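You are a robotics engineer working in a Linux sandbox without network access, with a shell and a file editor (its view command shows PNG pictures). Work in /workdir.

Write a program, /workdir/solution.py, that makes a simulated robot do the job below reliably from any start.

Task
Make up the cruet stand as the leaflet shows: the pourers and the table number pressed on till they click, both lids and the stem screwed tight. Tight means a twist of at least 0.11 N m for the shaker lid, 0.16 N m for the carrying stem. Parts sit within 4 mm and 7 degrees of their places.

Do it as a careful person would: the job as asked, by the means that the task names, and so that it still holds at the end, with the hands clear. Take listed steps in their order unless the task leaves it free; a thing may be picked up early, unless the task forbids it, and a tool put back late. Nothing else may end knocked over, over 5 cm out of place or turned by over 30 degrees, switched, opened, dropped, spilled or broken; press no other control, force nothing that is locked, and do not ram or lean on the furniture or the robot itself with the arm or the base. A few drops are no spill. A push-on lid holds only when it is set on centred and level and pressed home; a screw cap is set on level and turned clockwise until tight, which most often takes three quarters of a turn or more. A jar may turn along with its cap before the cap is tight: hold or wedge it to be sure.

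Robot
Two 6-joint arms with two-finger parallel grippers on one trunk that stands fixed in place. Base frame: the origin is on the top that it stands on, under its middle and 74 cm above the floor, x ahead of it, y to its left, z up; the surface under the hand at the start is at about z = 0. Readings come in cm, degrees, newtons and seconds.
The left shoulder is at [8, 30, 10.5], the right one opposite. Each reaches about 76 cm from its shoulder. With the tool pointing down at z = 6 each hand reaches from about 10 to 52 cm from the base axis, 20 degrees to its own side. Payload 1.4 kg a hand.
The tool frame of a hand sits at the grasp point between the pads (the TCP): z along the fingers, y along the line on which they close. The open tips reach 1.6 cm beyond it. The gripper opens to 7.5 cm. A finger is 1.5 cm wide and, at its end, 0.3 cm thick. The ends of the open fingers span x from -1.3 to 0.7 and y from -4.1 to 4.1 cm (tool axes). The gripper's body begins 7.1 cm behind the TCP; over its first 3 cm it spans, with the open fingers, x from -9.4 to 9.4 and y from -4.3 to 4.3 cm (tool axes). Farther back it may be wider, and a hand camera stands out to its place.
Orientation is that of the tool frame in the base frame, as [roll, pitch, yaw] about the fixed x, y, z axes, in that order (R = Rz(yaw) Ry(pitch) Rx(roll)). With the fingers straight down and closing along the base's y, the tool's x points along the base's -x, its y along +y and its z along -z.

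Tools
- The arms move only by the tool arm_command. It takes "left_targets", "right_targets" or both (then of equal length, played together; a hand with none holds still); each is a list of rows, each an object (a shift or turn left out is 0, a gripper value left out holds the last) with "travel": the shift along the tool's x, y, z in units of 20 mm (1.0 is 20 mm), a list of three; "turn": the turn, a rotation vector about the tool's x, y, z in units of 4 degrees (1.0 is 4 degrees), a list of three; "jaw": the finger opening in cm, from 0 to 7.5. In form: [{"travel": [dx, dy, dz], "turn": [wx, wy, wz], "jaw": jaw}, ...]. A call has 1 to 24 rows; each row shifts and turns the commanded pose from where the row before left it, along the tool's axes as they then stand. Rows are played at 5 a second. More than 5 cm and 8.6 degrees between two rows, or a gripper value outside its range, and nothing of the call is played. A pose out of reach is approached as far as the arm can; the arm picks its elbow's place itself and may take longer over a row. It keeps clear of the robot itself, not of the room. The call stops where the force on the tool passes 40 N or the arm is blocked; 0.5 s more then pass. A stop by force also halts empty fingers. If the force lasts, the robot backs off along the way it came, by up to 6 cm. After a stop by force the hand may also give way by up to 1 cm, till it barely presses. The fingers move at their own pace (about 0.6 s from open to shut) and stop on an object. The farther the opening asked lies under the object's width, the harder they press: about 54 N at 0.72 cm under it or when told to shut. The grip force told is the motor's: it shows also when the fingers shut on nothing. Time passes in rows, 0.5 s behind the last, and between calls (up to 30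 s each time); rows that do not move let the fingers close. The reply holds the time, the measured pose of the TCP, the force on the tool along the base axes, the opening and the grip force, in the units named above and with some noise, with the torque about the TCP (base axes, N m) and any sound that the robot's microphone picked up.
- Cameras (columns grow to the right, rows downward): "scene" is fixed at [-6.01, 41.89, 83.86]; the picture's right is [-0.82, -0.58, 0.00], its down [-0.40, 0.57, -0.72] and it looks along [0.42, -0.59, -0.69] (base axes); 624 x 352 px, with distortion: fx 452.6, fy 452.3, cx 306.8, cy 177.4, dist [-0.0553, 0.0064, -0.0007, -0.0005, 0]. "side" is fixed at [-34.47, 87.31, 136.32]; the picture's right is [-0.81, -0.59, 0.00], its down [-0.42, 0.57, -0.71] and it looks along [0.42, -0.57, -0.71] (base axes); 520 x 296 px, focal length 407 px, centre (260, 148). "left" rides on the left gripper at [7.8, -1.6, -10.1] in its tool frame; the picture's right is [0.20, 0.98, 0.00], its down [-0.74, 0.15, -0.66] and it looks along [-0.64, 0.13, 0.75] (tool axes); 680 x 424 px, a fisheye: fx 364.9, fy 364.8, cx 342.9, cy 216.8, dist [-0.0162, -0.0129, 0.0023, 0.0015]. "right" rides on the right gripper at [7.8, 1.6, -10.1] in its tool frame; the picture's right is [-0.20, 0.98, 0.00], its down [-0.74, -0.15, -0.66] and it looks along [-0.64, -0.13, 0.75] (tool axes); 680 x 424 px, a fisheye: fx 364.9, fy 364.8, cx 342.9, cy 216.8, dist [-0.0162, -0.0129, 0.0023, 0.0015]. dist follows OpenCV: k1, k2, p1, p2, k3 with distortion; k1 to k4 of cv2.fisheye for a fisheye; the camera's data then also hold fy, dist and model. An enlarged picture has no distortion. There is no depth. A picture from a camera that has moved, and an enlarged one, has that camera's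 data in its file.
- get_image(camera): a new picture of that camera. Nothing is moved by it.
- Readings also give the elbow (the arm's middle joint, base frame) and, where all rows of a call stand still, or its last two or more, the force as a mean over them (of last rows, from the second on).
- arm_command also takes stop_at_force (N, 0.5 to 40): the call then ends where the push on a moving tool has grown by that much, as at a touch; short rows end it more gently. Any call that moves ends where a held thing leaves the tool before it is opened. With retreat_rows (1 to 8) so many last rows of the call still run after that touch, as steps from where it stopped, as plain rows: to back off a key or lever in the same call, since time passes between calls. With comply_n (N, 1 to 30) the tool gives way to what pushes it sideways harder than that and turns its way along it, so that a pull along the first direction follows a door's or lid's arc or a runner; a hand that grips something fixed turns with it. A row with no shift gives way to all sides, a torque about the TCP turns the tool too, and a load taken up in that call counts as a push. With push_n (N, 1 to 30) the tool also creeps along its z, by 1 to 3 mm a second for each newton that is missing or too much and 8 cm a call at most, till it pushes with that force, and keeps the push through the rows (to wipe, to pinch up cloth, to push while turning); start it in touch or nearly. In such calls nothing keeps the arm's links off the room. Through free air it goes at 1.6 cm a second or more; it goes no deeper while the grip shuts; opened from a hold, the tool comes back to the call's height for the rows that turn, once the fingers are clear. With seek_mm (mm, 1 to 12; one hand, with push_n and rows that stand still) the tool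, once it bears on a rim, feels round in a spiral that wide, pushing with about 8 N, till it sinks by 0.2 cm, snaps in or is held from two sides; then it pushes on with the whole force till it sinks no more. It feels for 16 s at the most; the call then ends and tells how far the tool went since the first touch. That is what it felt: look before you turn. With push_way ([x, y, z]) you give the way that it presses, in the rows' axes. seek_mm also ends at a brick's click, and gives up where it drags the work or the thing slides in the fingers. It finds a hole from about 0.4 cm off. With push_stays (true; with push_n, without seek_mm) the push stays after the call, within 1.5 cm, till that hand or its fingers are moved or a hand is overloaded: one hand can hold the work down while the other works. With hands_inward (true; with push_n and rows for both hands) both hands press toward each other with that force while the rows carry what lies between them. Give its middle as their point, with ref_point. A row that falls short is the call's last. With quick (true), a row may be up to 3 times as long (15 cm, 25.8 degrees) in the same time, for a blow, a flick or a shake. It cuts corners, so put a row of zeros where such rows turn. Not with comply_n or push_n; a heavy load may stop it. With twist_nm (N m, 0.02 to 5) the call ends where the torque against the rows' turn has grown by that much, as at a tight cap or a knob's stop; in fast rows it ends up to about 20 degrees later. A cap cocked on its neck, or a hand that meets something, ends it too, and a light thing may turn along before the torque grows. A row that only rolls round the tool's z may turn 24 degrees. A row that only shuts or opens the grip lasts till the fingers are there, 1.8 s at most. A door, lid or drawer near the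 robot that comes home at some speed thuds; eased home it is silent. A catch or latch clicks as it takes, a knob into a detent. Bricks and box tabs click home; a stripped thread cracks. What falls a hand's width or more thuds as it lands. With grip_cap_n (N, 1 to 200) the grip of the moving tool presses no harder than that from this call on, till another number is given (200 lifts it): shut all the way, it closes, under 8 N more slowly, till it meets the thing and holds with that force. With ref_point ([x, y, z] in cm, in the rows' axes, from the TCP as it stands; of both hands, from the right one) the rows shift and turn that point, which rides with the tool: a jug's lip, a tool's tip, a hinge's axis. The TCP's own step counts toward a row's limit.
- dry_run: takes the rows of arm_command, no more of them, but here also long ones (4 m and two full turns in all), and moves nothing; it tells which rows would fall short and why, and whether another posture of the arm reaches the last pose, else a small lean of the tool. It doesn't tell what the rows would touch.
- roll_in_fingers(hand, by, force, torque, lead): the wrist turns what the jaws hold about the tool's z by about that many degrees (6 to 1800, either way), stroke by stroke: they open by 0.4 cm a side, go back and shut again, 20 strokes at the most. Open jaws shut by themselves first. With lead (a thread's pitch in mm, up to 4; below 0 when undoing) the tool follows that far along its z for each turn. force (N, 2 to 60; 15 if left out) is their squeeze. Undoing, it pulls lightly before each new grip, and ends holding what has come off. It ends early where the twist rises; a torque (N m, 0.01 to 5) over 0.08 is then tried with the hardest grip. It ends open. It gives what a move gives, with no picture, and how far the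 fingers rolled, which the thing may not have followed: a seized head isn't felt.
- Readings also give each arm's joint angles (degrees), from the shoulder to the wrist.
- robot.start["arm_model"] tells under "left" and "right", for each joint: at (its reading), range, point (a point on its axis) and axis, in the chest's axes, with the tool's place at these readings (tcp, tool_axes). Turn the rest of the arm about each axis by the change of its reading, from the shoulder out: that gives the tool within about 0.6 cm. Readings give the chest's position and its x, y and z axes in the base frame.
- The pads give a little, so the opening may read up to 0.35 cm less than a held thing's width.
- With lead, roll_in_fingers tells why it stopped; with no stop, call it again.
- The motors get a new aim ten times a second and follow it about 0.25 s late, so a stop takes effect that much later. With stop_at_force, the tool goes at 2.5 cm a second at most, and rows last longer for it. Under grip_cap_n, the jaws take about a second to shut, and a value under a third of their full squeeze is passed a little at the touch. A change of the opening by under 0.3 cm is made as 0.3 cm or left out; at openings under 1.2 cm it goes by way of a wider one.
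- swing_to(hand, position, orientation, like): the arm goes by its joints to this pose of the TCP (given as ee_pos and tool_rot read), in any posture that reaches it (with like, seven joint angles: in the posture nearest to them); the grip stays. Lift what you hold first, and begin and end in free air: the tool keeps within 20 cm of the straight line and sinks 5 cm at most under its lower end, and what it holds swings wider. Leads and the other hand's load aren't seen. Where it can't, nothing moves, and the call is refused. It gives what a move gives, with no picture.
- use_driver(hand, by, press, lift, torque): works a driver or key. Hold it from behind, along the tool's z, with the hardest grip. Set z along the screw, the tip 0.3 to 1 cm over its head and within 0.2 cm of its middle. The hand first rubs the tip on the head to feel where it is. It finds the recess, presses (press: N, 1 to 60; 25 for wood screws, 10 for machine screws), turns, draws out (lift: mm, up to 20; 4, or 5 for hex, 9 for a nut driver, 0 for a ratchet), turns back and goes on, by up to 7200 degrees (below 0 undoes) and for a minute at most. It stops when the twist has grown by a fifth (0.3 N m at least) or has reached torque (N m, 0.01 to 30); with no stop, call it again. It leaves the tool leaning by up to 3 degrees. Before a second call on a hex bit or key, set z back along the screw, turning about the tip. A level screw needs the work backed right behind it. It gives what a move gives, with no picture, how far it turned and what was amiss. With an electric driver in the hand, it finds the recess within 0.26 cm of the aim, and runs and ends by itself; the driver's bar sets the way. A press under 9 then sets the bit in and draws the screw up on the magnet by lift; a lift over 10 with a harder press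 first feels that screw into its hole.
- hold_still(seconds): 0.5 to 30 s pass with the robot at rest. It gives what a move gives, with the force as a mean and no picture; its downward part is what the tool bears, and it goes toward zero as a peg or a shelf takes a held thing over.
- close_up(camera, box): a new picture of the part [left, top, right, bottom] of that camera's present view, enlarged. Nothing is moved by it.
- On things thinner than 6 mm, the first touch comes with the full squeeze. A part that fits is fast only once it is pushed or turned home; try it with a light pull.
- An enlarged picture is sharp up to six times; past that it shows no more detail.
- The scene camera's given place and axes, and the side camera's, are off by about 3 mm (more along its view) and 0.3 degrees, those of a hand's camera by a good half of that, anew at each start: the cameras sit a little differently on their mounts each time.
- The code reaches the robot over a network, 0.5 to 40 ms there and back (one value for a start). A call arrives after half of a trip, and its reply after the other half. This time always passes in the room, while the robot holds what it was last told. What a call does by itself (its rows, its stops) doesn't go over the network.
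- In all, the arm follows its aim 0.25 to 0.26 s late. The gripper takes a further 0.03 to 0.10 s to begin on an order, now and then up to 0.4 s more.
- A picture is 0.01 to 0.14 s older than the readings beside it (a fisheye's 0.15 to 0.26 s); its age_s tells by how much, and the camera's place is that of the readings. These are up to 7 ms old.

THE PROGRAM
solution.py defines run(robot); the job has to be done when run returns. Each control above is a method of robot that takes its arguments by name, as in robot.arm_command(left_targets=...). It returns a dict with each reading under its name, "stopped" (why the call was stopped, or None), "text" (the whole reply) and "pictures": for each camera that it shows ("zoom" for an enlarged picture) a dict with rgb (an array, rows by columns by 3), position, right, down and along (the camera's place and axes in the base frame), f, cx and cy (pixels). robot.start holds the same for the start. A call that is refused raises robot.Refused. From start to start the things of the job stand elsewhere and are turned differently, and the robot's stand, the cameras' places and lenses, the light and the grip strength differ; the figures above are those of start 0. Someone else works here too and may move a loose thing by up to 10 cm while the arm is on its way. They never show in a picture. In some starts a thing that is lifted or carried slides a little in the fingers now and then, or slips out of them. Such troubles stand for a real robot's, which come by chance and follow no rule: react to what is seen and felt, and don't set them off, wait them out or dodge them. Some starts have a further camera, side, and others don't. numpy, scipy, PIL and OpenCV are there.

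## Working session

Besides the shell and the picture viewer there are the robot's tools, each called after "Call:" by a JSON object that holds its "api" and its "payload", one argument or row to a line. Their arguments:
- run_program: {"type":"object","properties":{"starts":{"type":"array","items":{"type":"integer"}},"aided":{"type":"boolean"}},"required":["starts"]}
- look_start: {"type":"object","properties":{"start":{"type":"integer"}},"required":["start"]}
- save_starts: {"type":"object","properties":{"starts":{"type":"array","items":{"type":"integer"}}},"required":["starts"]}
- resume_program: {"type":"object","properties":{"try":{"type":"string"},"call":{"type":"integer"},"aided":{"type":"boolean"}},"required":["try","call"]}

Start 0 reads:
time: 0.0
left_ee_pos: [39.93, 29.65, 10.9]
left_tool_rot: [-179.6, -0.7, -180.0]
left_force: [-0.6, -0.2, -0.7]
left_moment: [0.02, 0.0, 0.01]
left_grip_width: 7.5
left_grasp_force: 0.1
left_joint angles: [0.4, 25.6, 0.0, 76.8, 78.3, 89.6, 0.4]
left_elbow: [19.4, 29.91, 34.3]
right_ee_pos: [15.95, -54.23, 12.32]
right_tool_rot: [-179.0, -0.2, 179.7]
right_force: [-0.2, -0.4, 0.1]
right_moment: [-0.03, -0.01, -0.01]
right_grip_width: 7.5
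right_grasp_force: 0.1
right_joint angles: [-59.0, 1.4, 0.0, 103.6, 74.2, 90.7, -58.7]
right_elbow: [7.4, -32.31, 36.91]
chest position: [0.01, 0.03, 10.5]
chest axes: [[1.0, 0.0, 0.0], [0.0, 1.0, 0.0], [0.0, 0.0, 1.0]]
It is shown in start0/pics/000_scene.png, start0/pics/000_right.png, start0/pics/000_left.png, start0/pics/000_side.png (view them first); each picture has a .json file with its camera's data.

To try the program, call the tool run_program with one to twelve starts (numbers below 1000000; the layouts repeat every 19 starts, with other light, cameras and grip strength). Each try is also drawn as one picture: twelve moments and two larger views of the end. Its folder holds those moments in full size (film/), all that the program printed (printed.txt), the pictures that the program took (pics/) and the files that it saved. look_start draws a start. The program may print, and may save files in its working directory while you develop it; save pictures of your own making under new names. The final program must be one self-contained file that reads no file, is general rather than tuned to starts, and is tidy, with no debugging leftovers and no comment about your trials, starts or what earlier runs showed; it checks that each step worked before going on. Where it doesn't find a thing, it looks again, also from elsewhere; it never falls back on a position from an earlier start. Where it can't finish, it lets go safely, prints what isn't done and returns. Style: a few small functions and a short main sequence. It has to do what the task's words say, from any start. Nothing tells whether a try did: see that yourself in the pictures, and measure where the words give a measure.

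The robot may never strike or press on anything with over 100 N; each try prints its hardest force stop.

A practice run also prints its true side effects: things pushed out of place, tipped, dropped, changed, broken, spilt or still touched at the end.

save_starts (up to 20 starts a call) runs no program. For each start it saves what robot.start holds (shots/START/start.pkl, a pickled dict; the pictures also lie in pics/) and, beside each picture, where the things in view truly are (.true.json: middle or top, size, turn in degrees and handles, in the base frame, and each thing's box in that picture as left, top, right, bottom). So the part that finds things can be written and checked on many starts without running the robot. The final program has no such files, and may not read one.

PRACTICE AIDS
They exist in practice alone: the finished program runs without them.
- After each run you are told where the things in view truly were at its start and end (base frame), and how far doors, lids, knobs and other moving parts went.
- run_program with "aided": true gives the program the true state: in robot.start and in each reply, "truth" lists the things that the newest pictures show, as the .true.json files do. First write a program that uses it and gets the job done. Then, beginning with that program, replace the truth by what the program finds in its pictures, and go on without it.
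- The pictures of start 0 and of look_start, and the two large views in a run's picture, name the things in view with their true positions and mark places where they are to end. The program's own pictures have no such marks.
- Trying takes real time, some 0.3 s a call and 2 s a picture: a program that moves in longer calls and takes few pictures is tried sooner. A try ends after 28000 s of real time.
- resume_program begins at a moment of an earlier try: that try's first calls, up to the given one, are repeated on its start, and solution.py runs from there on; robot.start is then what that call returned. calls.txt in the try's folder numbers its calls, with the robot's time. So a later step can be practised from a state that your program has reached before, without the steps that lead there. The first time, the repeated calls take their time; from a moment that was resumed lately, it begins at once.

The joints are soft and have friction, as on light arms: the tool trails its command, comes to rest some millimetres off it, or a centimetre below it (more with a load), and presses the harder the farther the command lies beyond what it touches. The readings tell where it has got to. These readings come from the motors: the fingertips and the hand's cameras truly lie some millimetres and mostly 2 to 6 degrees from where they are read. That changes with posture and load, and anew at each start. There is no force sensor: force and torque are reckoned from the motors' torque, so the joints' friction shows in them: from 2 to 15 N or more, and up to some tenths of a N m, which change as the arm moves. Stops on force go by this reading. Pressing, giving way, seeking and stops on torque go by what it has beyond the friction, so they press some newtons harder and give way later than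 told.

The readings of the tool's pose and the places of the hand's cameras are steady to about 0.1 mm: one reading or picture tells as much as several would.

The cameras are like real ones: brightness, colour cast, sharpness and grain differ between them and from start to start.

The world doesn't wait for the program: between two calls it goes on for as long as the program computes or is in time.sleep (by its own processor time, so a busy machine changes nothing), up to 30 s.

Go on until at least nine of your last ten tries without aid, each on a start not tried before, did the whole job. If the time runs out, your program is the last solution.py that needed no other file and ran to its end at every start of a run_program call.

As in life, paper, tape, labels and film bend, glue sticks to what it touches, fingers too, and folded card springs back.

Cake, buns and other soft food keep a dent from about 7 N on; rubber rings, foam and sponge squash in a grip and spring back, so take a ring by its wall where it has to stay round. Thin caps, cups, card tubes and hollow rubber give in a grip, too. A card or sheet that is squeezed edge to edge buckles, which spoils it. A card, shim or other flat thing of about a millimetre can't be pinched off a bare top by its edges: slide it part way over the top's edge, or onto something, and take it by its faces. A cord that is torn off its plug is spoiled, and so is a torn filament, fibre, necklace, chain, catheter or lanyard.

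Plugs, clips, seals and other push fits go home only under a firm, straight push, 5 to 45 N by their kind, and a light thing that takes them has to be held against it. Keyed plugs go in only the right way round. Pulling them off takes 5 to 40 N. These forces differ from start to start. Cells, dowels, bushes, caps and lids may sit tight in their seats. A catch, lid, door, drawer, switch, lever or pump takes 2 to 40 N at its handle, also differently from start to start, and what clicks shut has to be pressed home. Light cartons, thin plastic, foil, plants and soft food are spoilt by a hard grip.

```bash
cd /workdir; ls -laR . | head -50; nproc; free -g; python3 -c "import numpy, scipy, cv2, PIL; print(numpy.__version__, scipy.__version__, cv2.__version__, PIL.__version__)"; python3 --version; pip list 2>/dev/null
```

```text
.:
total 16
drwxr-xr-x  4 agent agent 4096 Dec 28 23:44 .
drwxr-xr-x 22 root  root  4096 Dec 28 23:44 ..
drwxr-xr-x  2 agent agent 4096 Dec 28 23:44 pics
drwxr-xr-x  3 agent agent 4096 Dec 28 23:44 start0

./pics:
total 8
drwxr-xr-x 2 agent agent 4096 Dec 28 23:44 .
drwxr-xr-x 4 agent agent 4096 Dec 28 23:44 ..

./start0:
total 12
drwxr-xr-x 3 agent agent 4096 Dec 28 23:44 .
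drwxr-xr-x 4 agent agent 4096 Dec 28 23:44 ..
drwxr-xr-x 2 agent agent 4096 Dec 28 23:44 pics

./start0/pics:
total 1344
drwxr-xr-x 2 agent agent   4096 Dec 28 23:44 .
drwxr-xr-x 3 agent agent   4096 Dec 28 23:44 ..
-rw-r--r-- 1 agent agent    272 Jan  1  1970 000_left.json
-rw-r--r-- 1 agent agent 400816 Jan  1  1970 000_left.png
-rw-r--r-- 1 agent agent    273 Jan  1  1970 000_right.json
-rw-r--r-- 1 agent agent 296920 Jan  1  1970 000_right.png
-rw-r--r-- 1 agent agent    276 Jan  1  1970 000_scene.json
-rw-r--r-- 1 agent agent 382057 Jan  1  1970 000_scene.png
-rw-r--r-- 1 agent agent    198 Jan  1  1970 000_side.json
-rw-r--r-- 1 agent agent 262810 Jan  1  1970 000_side.png
2
               total        used        free      shared  buff/cache   available
Mem:               3           0           3           0           0           3
Swap:              0           0           0
2.3.5 1.16.1 4.12.0 12.3.0
Python 3.13.15
```

View /workdir/start0/pics/000_scene.png

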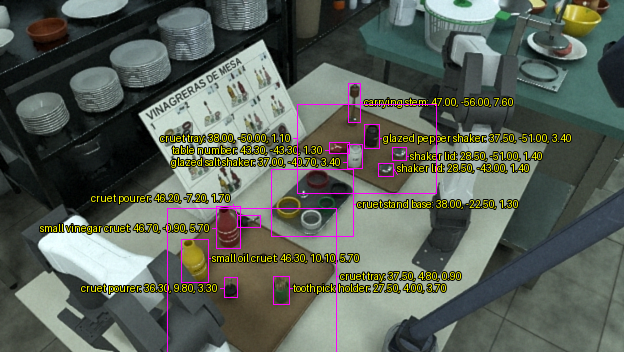

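View /workdir/start0/pics/000_right.png

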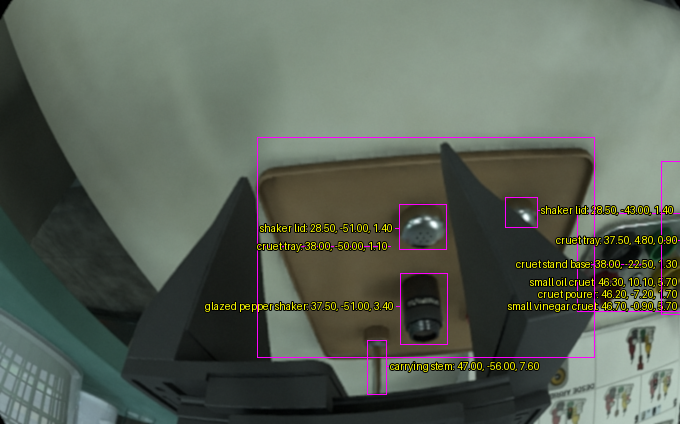

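View /workdir/start0/pics/000_left.png

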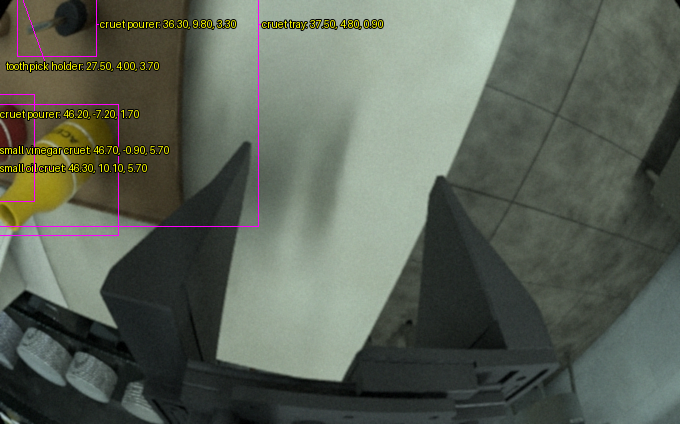

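View /workdir/start0/pics/000_side.png

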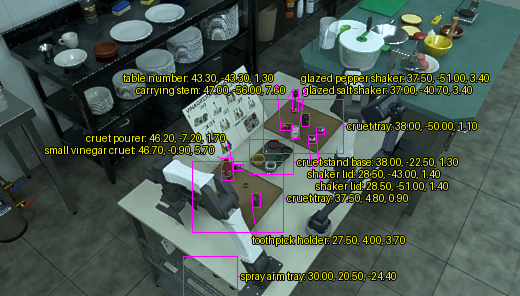

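Call:
{"api": "save_starts", "payload": {
  "starts": [0,1,2,3,4,5,6,7,8,9,10,11,12,13,14,15,16,17,18]
}}

```text
shots/0: start.pkl, pics/000_scene.true.json, pics/000_right.true.json, pics/000_left.true.json, pics/000_side.true.json
shots/1: start.pkl, pics/000_scene.true.json, pics/000_right.true.json, pics/000_left.true.json, pics/000_side.true.json
shots/2: start.pkl, pics/000_scene.true.json, pics/000_right.true.json, pics/000_left.true.json, pics/000_side.true.json
shots/3: start.pkl, pics/000_scene.true.json, pics/000_right.true.json, pics/000_left.true.json, pics/000_side.true.json
shots/4: start.pkl, pics/000_scene.true.json, pics/000_right.true.json, pics/000_left.true.json, pics/000_side.true.json
shots/5: start.pkl, pics/000_scene.true.json, pics/000_right.true.json, pics/000_left.true.json, pics/000_side.true.json
shots/6: start.pkl, pics/000_scene.true.json, pics/000_right.true.json, pics/000_left.true.json, pics/000_side.true.json
shots/7: start.pkl, pics/000_scene.true.json, pics/000_right.true.json, pics/000_left.true.json, pics/000_side.true.json
shots/8: start.pkl, pics/000_scene.true.json, pics/000_right.true.json, pics/000_left.true.json, pics/000_side.true.json
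shots/9: start.pkl, pics/000_scene.true.json, pics/000_right.true.json, pics/000_left.true.json, pics/000_side.true.json
shots/10: start.pkl, pics/000_scene.true.json, pics/000_right.true.json, pics/000_left.true.json, pics/000_side.true.json
shots/11: start.pkl, pics/000_scene.true.json, pics/000_right.true.json, pics/000_left.true.json, pics/000_side.true.json
shots/12: start.pkl, pics/000_scene.true.json, pics/000_right.true.json, pics/000_left.true.json, pics/000_side.true.json
shots/13: start.pkl, pics/000_scene.true.json, pics/000_right.true.json, pics/000_left.true.json, pics/000_side.true.json
shots/14: start.pkl, pics/000_scene.true.json, pics/000_right.true.json, pics/000_left.true.json, pics/000_side.true.json
shots/15: start.pkl, pics/000_scene.true.json, pics/000_right.true.json, pics/000_left.true.json, pics/000_side.true.json
shots/16: start.pkl, pics/000_scene.true.json, pics/000_right.true.json, pics/000_left.true.json, pics/000_side.true.json
shots/17: start.pkl, pics/000_scene.true.json, pics/000_right.true.json, pics/000_left.true.json, pics/000_side.true.json
shots/18: start.pkl, pics/000_scene.true.json, pics/000_right.true.json, pics/000_left.true.json, pics/000_side.true.json
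```

```bash
cd /workdir; cat start0/pics/*.json; ls shots shots/0 shots/0/pics; cat shots/0/pics/*scene.true.json
```

```text
{"position": [32.26, 28.03, 21.12], "right": [-0.2033, 0.9791, -0.0029], "down": [0.7462, 0.1569, 0.6469], "along": [0.6339, 0.1293, -0.7625], "f": 364.9, "cx": 342.9, "cy": 216.8, "fy": 364.8, "dist": [-0.0162, -0.0129, 0.0023, 0.0015], "model": "fisheye", "age_s": 0.16}{"position": [8.27, -52.42, 22.42], "right": [0.2073, 0.9782, -0.0157], "down": [0.7395, -0.1462, 0.657], "along": [0.6404, -0.1478, -0.7536], "f": 364.9, "cx": 342.9, "cy": 216.8, "fy": 364.8, "dist": [-0.0162, -0.0129, 0.0023, 0.0015], "model": "fisheye", "age_s": 0.177}{"position": [-6.01, 41.89, 83.86], "right": [-0.8151, -0.5794, 0.0], "down": [-0.4021, 0.5657, -0.7199], "along": [0.4171, -0.5868, -0.6941], "f": 452.6, "cx": 306.8, "cy": 177.4, "fy": 452.3, "dist": [-0.0553, 0.0064, -0.0007, -0.0005, 0], "model": "radial", "age_s": 0.025}{"position": [-34.47, 87.31, 136.32], "right": [-0.8075, -0.5898, 0.0], "down": [-0.4159, 0.5694, -0.7091], "along": [0.4182, -0.5726, -0.7051], "f": 406.6, "cx": 260.0, "cy": 148.0, "age_s": 0.022}shots:
0
1
10
11
12
13
14
15
16
17
18
2
3
4
5
6
7
8
9

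shots/0:
pics
start.pkl

shots/0/pics:
000_left.json
000_left.png
000_left.true.json
000_right.json
000_right.png
000_right.true.json
000_scene.json
000_scene.png
000_scene.true.json
000_side.json
000_side.png
000_side.true.json
{"time_s": 0.0, "things": [{"name": "cruet stand base", "centre": [38.0, -22.5, 1.3], "size": [20.0, 14.0, 2.6], "yaw": -90.0, "tilt": 0, "foot_top_z": [0.0, 2.6], "box": [271, 169, 353, 236]}, {"name": "small oil cruet", "centre": [46.3, 10.1, 5.7], "size": [4.8, 4.8, 10.6], "yaw": -88.0, "tilt": 0, "foot_top_z": [0.4, 11.0], "box": [181, 239, 208, 282]}, {"name": "small vinegar cruet", "centre": [46.7, -0.9, 5.7], "size": [4.8, 4.8, 10.6], "yaw": -88.0, "tilt": 0, "foot_top_z": [0.4, 11.0], "box": [216, 206, 240, 248]}, {"name": "glazed salt shaker", "centre": [37.0, -40.7, 3.4], "size": [3.8, 3.8, 6.0], "yaw": -134.0, "tilt": 0, "foot_top_z": [0.4, 6.4], "box": [347, 144, 362, 168]}, {"name": "glazed pepper shaker", "centre": [37.5, -51.0, 3.4], "size": [3.8, 3.8, 6.0], "yaw": -90.0, "tilt": 0, "foot_top_z": [0.4, 6.4], "box": [364, 124, 379, 148]}, {"name": "toothpick holder", "centre": [27.5, 4.0, 3.7], "size": [3.2, 3.2, 6.6], "yaw": -88.0, "tilt": 0, "foot_top_z": [0.4, 7.0], "box": [273, 276, 289, 304]}, {"name": "cruet pourer", "centre": [36.3, 9.8, 3.3], "size": [2.5, 2.5, 5.6], "yaw": -88.0, "tilt": 0, "foot_top_z": [0.5, 6.1], "box": [224, 277, 237, 297]}, {"name": "cruet pourer", "centre": [46.2, -7.2, 1.7], "size": [2.5, 2.5, 5.6], "yaw": 49.0, "tilt": 90, "foot_top_z": [0.4, 2.9], "box": [237, 215, 260, 227]}, {"name": "shaker lid", "centre": [28.5, -43.0, 1.4], "size": [3.8, 3.8, 1.9], "yaw": -90.0, "tilt": 0, "foot_top_z": [0.4, 2.3], "box": [378, 163, 393, 176]}, {"name": "shaker lid", "centre": [28.5, -51.0, 1.4], "size": [3.8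, 3.8, 1.9], "yaw": -90.0, "tilt": 0, "foot_top_z": [0.4, 2.3], "box": [392, 147, 406, 160]}, {"name": "carrying stem", "centre": [47.0, -56.0, 7.6], "size": [2.8, 2.8, 14.3], "yaw": -90.0, "tilt": 0, "foot_top_z": [0.4, 14.7], "box": [348, 83, 360, 122]}, {"name": "table number", "centre": [43.3, -43.3, 1.3], "size": [4.4, 2.4, 5.0], "yaw": 104.0, "tilt": 105, "foot_top_z": [-0.5, 3.1], "box": [329, 142, 349, 153]}, {"name": "cruet tray", "centre": [38.0, -50.0, 1.1], "size": [27.0, 32.0, 2.2], "yaw": -90.0, "tilt": 0, "foot_top_z": [0.0, 2.2], "box": [297, 104, 436, 193]}, {"name": "cruet tray", "centre": [37.5, 4.8, 0.9], "size": [27.0, 32.0, 1.8], "yaw": -88.0, "tilt": 0, "foot_top_z": [0.0, 1.8], "box": [167, 208, 336, 362]}, {"name": "spray arm tray", "centre": [30.0, 20.5, -24.4], "size": [27.0, 32.0, 1.2], "yaw": -90.0, "tilt": 0, "foot_top_z": [-25.0, -23.8]}]}
```

```bash
cd /workdir; cat > /tmp/a.py <<'E'
import pickle, json, numpy as np, cv2
s=pickle.load(open('shots/0/start.pkl','rb'))
for k,v in s.items():
    if k!='pictures': print(k, v)
for k,v in s['pictures'].items(): print(k,{a:(b if a!='rgb' else b.shape) for a,b in v.items()})
for i in range(19):
    t=json.load(open(f'shots/{i}/pics/000_scene.true.json'))
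    s=pickle.load(open(f'shots/{i}/start.pkl','rb'))
    print('---',i, list(s['pictures']), s['left_ee_pos'], s['right_ee_pos'], s['pictures']['scene']['position'],s['pictures']['scene']['along'],s['pictures']['scene']['f'])
    for th in t['things']:
        print('  ',th['name'],th['centre'],th['size'],th['yaw'],th['tilt'],th['foot_top_z'])
E
python3 /tmp/a.py > /tmp/a.txt; head -c 14000 /tmp/a.txt
```

```text
stopped None
text time: 0.0
left_ee_pos: [39.93, 29.65, 10.9]
left_tool_rot: [-179.6, -0.7, -180.0]
left_force: [-0.6, -0.2, -0.7]
left_moment: [0.02, 0.0, 0.01]
left_grip_width: 7.5
left_grasp_force: 0.1
left_joint angles: [0.4, 25.6, 0.0, 76.8, 78.3, 89.6, 0.4]
left_elbow: [19.4, 29.91, 34.3]
right_ee_pos: [15.95, -54.23, 12.32]
right_tool_rot: [-179.0, -0.2, 179.7]
right_force: [-0.2, -0.4, 0.1]
right_moment: [-0.03, -0.01, -0.01]
right_grip_width: 7.5
right_grasp_force: 0.1
right_joint angles: [-59.0, 1.4, 0.0, 103.6, 74.2, 90.7, -58.7]
right_elbow: [7.4, -32.31, 36.91]
chest position: [0.01, 0.03, 10.5]
chest axes: [[1.0, 0.0, 0.0], [0.0, 1.0, 0.0], [0.0, 0.0, 1.0]]
time 0.0
left_ee_pos [39.93, 29.65, 10.9]
left_tool_rot [-179.6, -0.7, -180.0]
left_force [-0.6, -0.2, -0.7]
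left_moment [0.02, 0.0, 0.01]
left_grip_width 7.5
left_grasp_force 0.1
left_joint angles [0.4, 25.6, 0.0, 76.8, 78.3, 89.6, 0.4]
left_elbow [19.4, 29.91, 34.3]
right_ee_pos [15.95, -54.23, 12.32]
right_tool_rot [-179.0, -0.2, 179.7]
right_force [-0.2, -0.4, 0.1]
right_moment [-0.03, -0.01, -0.01]
right_grip_width 7.5
right_grasp_force 0.1
right_joint angles [-59.0, 1.4, 0.0, 103.6, 74.2, 90.7, -58.7]
right_elbow [7.4, -32.31, 36.91]
chest position [0.01, 0.03, 10.5]
chest axes [[1.0, 0.0, 0.0], [0.0, 1.0, 0.0], [0.0, 0.0, 1.0]]
arm_model {'left': {'at': [0.38, 25.62, 0.0, 76.82, 78.29, 89.63, 0.37], 'range': [[-148.0, 173.0], [-88.0, 118.0], [0.0, 0.0], [2.0, 175.0], [-88.0, 88.0], [2.0, 178.0], [-118.0, 118.0]], 'point': [[6.0, 30.0, -4.09], [8.0, 29.98, 0.0], [8.0, 29.98, 0.0], [19.42, 29.91, 23.81], [44.63, 29.74, 24.39], [48.49, 29.72, 16.94], [44.49, 29.72, 13.46]], 'axis': [[0.0, 0.0, -1.0], [0.0067, 1.0, 0.0], [0.0, 0.0, 0.0], [0.0067, 1.0, 0.0], [0.0067, 1.0, 0.0], [0.9999, -0.0067, -0.0128], [0.0128, 0.0064, 0.9999]], 'slides': [False, False, False, False, False, False, False], 'tcp': [39.93, 29.64, 0.42], 'tool_axes': [[-0.9999, 0.0003, 0.0128], [0.0002, 1.0, -0.0064], [-0.0128, -0.0064, -0.9999]]}, 'right': {'at': [-58.99, 1.42, 0.0, 103.62, 74.25, 90.65, -58.7], 'range': [[-148.0, 173.0], [-88.0, 118.0], [0.0, 0.0], [2.0, 175.0], [-88.0, 88.0], [2.0, 178.0], [-118.0, 118.0]], 'point': [[6.0, -30.0, -4.09], [7.03, -31.71, 0.0], [7.03, -31.71, 0.0], [7.37, -32.27, 26.4], [20.36, -53.89, 25.84], [22.44, -57.35, 18.49], [20.39, -54.03, 14.91]], 'axis': [[0.0, 0.0, 1.0], [0.8571, 0.5152, 0.0], [0.0, 0.0, 0.0], [0.8571, 0.5152, 0.0], [0.8571, 0.5152, 0.0], [-0.5151, 0.857, -0.0126], [-0.0033, -0.0167, -0.9999]], 'slides': [False, False, False, False, False, False,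 False], 'tcp': [15.95, -54.22, 1.82], 'tool_axes': [[-1.0, 0.0051, 0.0032], [0.0051, 0.9999, -0.0167], [-0.0033, -0.0167, -0.9999]]}}
scene {'position': array([-6.01, 41.89, 83.86]), 'right': array([-0.8151, -0.5794,  0.    ]), 'down': array([-0.4021,  0.5657, -0.7199]), 'along': array([ 0.4171, -0.5868, -0.6941]), 'f': 452.6, 'cx': 306.8, 'cy': 177.4, 'fy': 452.3, 'dist': array([-0.0553,  0.0064, -0.0007, -0.0005,  0.    ]), 'model': 'radial', 'age_s': 0.025, 'rgb': (352, 624, 3)}
right {'position': array([  8.27, -52.42,  22.42]), 'right': array([ 0.2073,  0.9782, -0.0157]), 'down': array([ 0.7395, -0.1462,  0.657 ]), 'along': array([ 0.6404, -0.1478, -0.7536]), 'f': 364.9, 'cx': 342.9, 'cy': 216.8, 'fy': 364.8, 'dist': array([-0.0162, -0.0129,  0.0023,  0.0015]), 'model': 'fisheye', 'age_s': 0.177, 'rgb': (424, 680, 3)}
left {'position': array([32.26, 28.03, 21.12]), 'right': array([-0.2033,  0.9791, -0.0029]), 'down': array([0.7462, 0.1569, 0.6469]), 'along': array([ 0.6339,  0.1293, -0.7625]), 'f': 364.9, 'cx': 342.9, 'cy': 216.8, 'fy': 364.8, 'dist': array([-0.0162, -0.0129,  0.0023,  0.0015]), 'model': 'fisheye', 'age_s': 0.16, 'rgb': (424, 680, 3)}
side {'position': array([-34.47,  87.31, 136.32]), 'right': array([-0.8075, -0.5898,  0.    ]), 'down': array([-0.4159,  0.5694, -0.7091]), 'along': array([ 0.4182, -0.5726, -0.7051]), 'f': 406.6, 'cx': 260.0, 'cy': 148.0, 'age_s': 0.022, 'rgb': (296, 520, 3)}
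--- 0 ['scene', 'right', 'left', 'side'] [39.93, 29.65, 10.9] [15.95, -54.23, 12.32] [-6.01 41.89 83.86] [ 0.4171 -0.5868 -0.6941] 452.6
   cruet stand base [38.0, -22.5, 1.3] [20.0, 14.0, 2.6] -90.0 0 [0.0, 2.6]
   small oil cruet [46.3, 10.1, 5.7] [4.8, 4.8, 10.6] -88.0 0 [0.4, 11.0]
   small vinegar cruet [46.7, -0.9, 5.7] [4.8, 4.8, 10.6] -88.0 0 [0.4, 11.0]
   glazed salt shaker [37.0, -40.7, 3.4] [3.8, 3.8, 6.0] -134.0 0 [0.4, 6.4]
   glazed pepper shaker [37.5, -51.0, 3.4] [3.8, 3.8, 6.0] -90.0 0 [0.4, 6.4]
   toothpick holder [27.5, 4.0, 3.7] [3.2, 3.2, 6.6] -88.0 0 [0.4, 7.0]
   cruet pourer [36.3, 9.8, 3.3] [2.5, 2.5, 5.6] -88.0 0 [0.5, 6.1]
   cruet pourer [46.2, -7.2, 1.7] [2.5, 2.5, 5.6] 49.0 90 [0.4, 2.9]
   shaker lid [28.5, -43.0, 1.4] [3.8, 3.8, 1.9] -90.0 0 [0.4, 2.3]
   shaker lid [28.5, -51.0, 1.4] [3.8, 3.8, 1.9] -90.0 0 [0.4, 2.3]
   carrying stem [47.0, -56.0, 7.6] [2.8, 2.8, 14.3] -90.0 0 [0.4, 14.7]
   table number [43.3, -43.3, 1.3] [4.4, 2.4, 5.0] 104.0 105 [-0.5, 3.1]
   cruet tray [38.0, -50.0, 1.1] [27.0, 32.0, 2.2] -90.0 0 [0.0, 2.2]
   cruet tray [37.5, 4.8, 0.9] [27.0, 32.0, 1.8] -88.0 0 [0.0, 1.8]
   spray arm tray [30.0, 20.5, -24.4] [27.0, 32.0, 1.2] -90.0 0 [-25.0, -23.8]
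--- 1 ['scene', 'right', 'left', 'side'] [39.78, 29.67, 11.53] [18.73, -63.13, 12.05] [-27.44  41.27 118.2 ] [ 0.4039 -0.4878 -0.7739] 452.6
   cruet stand base [38.0, -22.5, 1.3] [20.0, 14.0, 2.6] -90.0 0 [0.0, 2.6]
   small oil cruet [45.8, 9.7, 5.7] [4.8, 4.8, 10.6] -90.0 0 [0.4, 11.0]
   small vinegar cruet [47.9, -1.0, 5.7] [4.8, 4.8, 10.6] -116.0 0 [0.4, 11.0]
   glazed salt shaker [37.9, -41.7, 3.4] [3.8, 3.8, 6.0] 52.0 0 [0.4, 6.4]
   glazed pepper shaker [36.6, -53.7, 3.4] [3.8, 3.8, 6.0] -92.0 0 [0.4, 6.4]
   toothpick holder [26.9, 4.1, 3.7] [3.2, 3.2, 6.6] -90.0 0 [0.4, 7.0]
   cruet pourer [35.8, 9.6, 3.3] [2.5, 2.5, 5.6] -90.0 0 [0.5, 6.1]
   cruet pourer [49.3, -16.7, 1.3] [2.5, 2.5, 5.6] -6.0 90 [0.0, 2.5]
   shaker lid [27.9, -45.4, 1.4] [3.8, 3.8, 1.9] -92.0 0 [0.4, 2.3]
   shaker lid [27.6, -53.4, 1.4] [3.8, 3.8, 1.9] -92.0 0 [0.4, 2.3]
   carrying stem [45.9, -59.1, 7.6] [2.8, 2.8, 14.3] -92.0 0 [0.4, 14.7]
   table number [49.4, -25.4, 0.9] [4.4, 2.4, 5.0] -137.0 105 [-0.9, 2.7]
   cruet tray [37.2, -52.7, 1.1] [27.0, 32.0, 2.2] -92.0 0 [0.0, 2.2]
   cruet tray [36.9, 4.6, 0.9] [27.0, 32.0, 1.8] -90.0 0 [0.0, 1.8]Traceback (most recent call last):
  File "/tmp/a.py", line 11, in <module>
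    print('  ',th['name'],th['centre'],th['size'],th['yaw'],th['tilt'],th['foot_top_z'])
                                       ~~^^^^^^^^
KeyError: 'size'
```

Call:
{"api": "look_start", "payload": {
  "start": 1
}}

```text
time: 0.0
left_ee_pos: [39.78, 29.67, 11.53]
left_tool_rot: [-179.7, -1.1, -179.9]
left_force: [0.0, 0.3, 0.0]
left_moment: [0.01, -0.03, 0.03]
left_grip_width: 7.49
left_grasp_force: 0.1
left_joint angles: [0.3, 25.7, 0.0, 75.4, 80.0, 89.7, 0.4]
left_elbow: [19.39, 29.89, 34.29]
right_ee_pos: [18.73, -63.13, 12.05]
right_tool_rot: [-178.6, -0.3, 179.7]
right_force: [-0.2, -0.4, -0.8]
right_moment: [-0.02, -0.01, 0.01]
right_grip_width: 7.49
right_grasp_force: 0.1
right_joint angles: [-62.3, 21.4, 0.0, 80.2, 77.3, 90.9, -61.9]
right_elbow: [11.4, -40.33, 35.11]
chest position: [-0.02, -0.01, 10.51]
chest axes: [[1.0, 0.0, 0.0], [0.0, 1.0, 0.0], [0.0, 0.0, 1.0]]
pictures: runs/002_start1/pics/000_scene.png, runs/002_start1/pics/000_right.png, runs/002_start1/pics/000_left.png, runs/002_start1/pics/000_side.png
```

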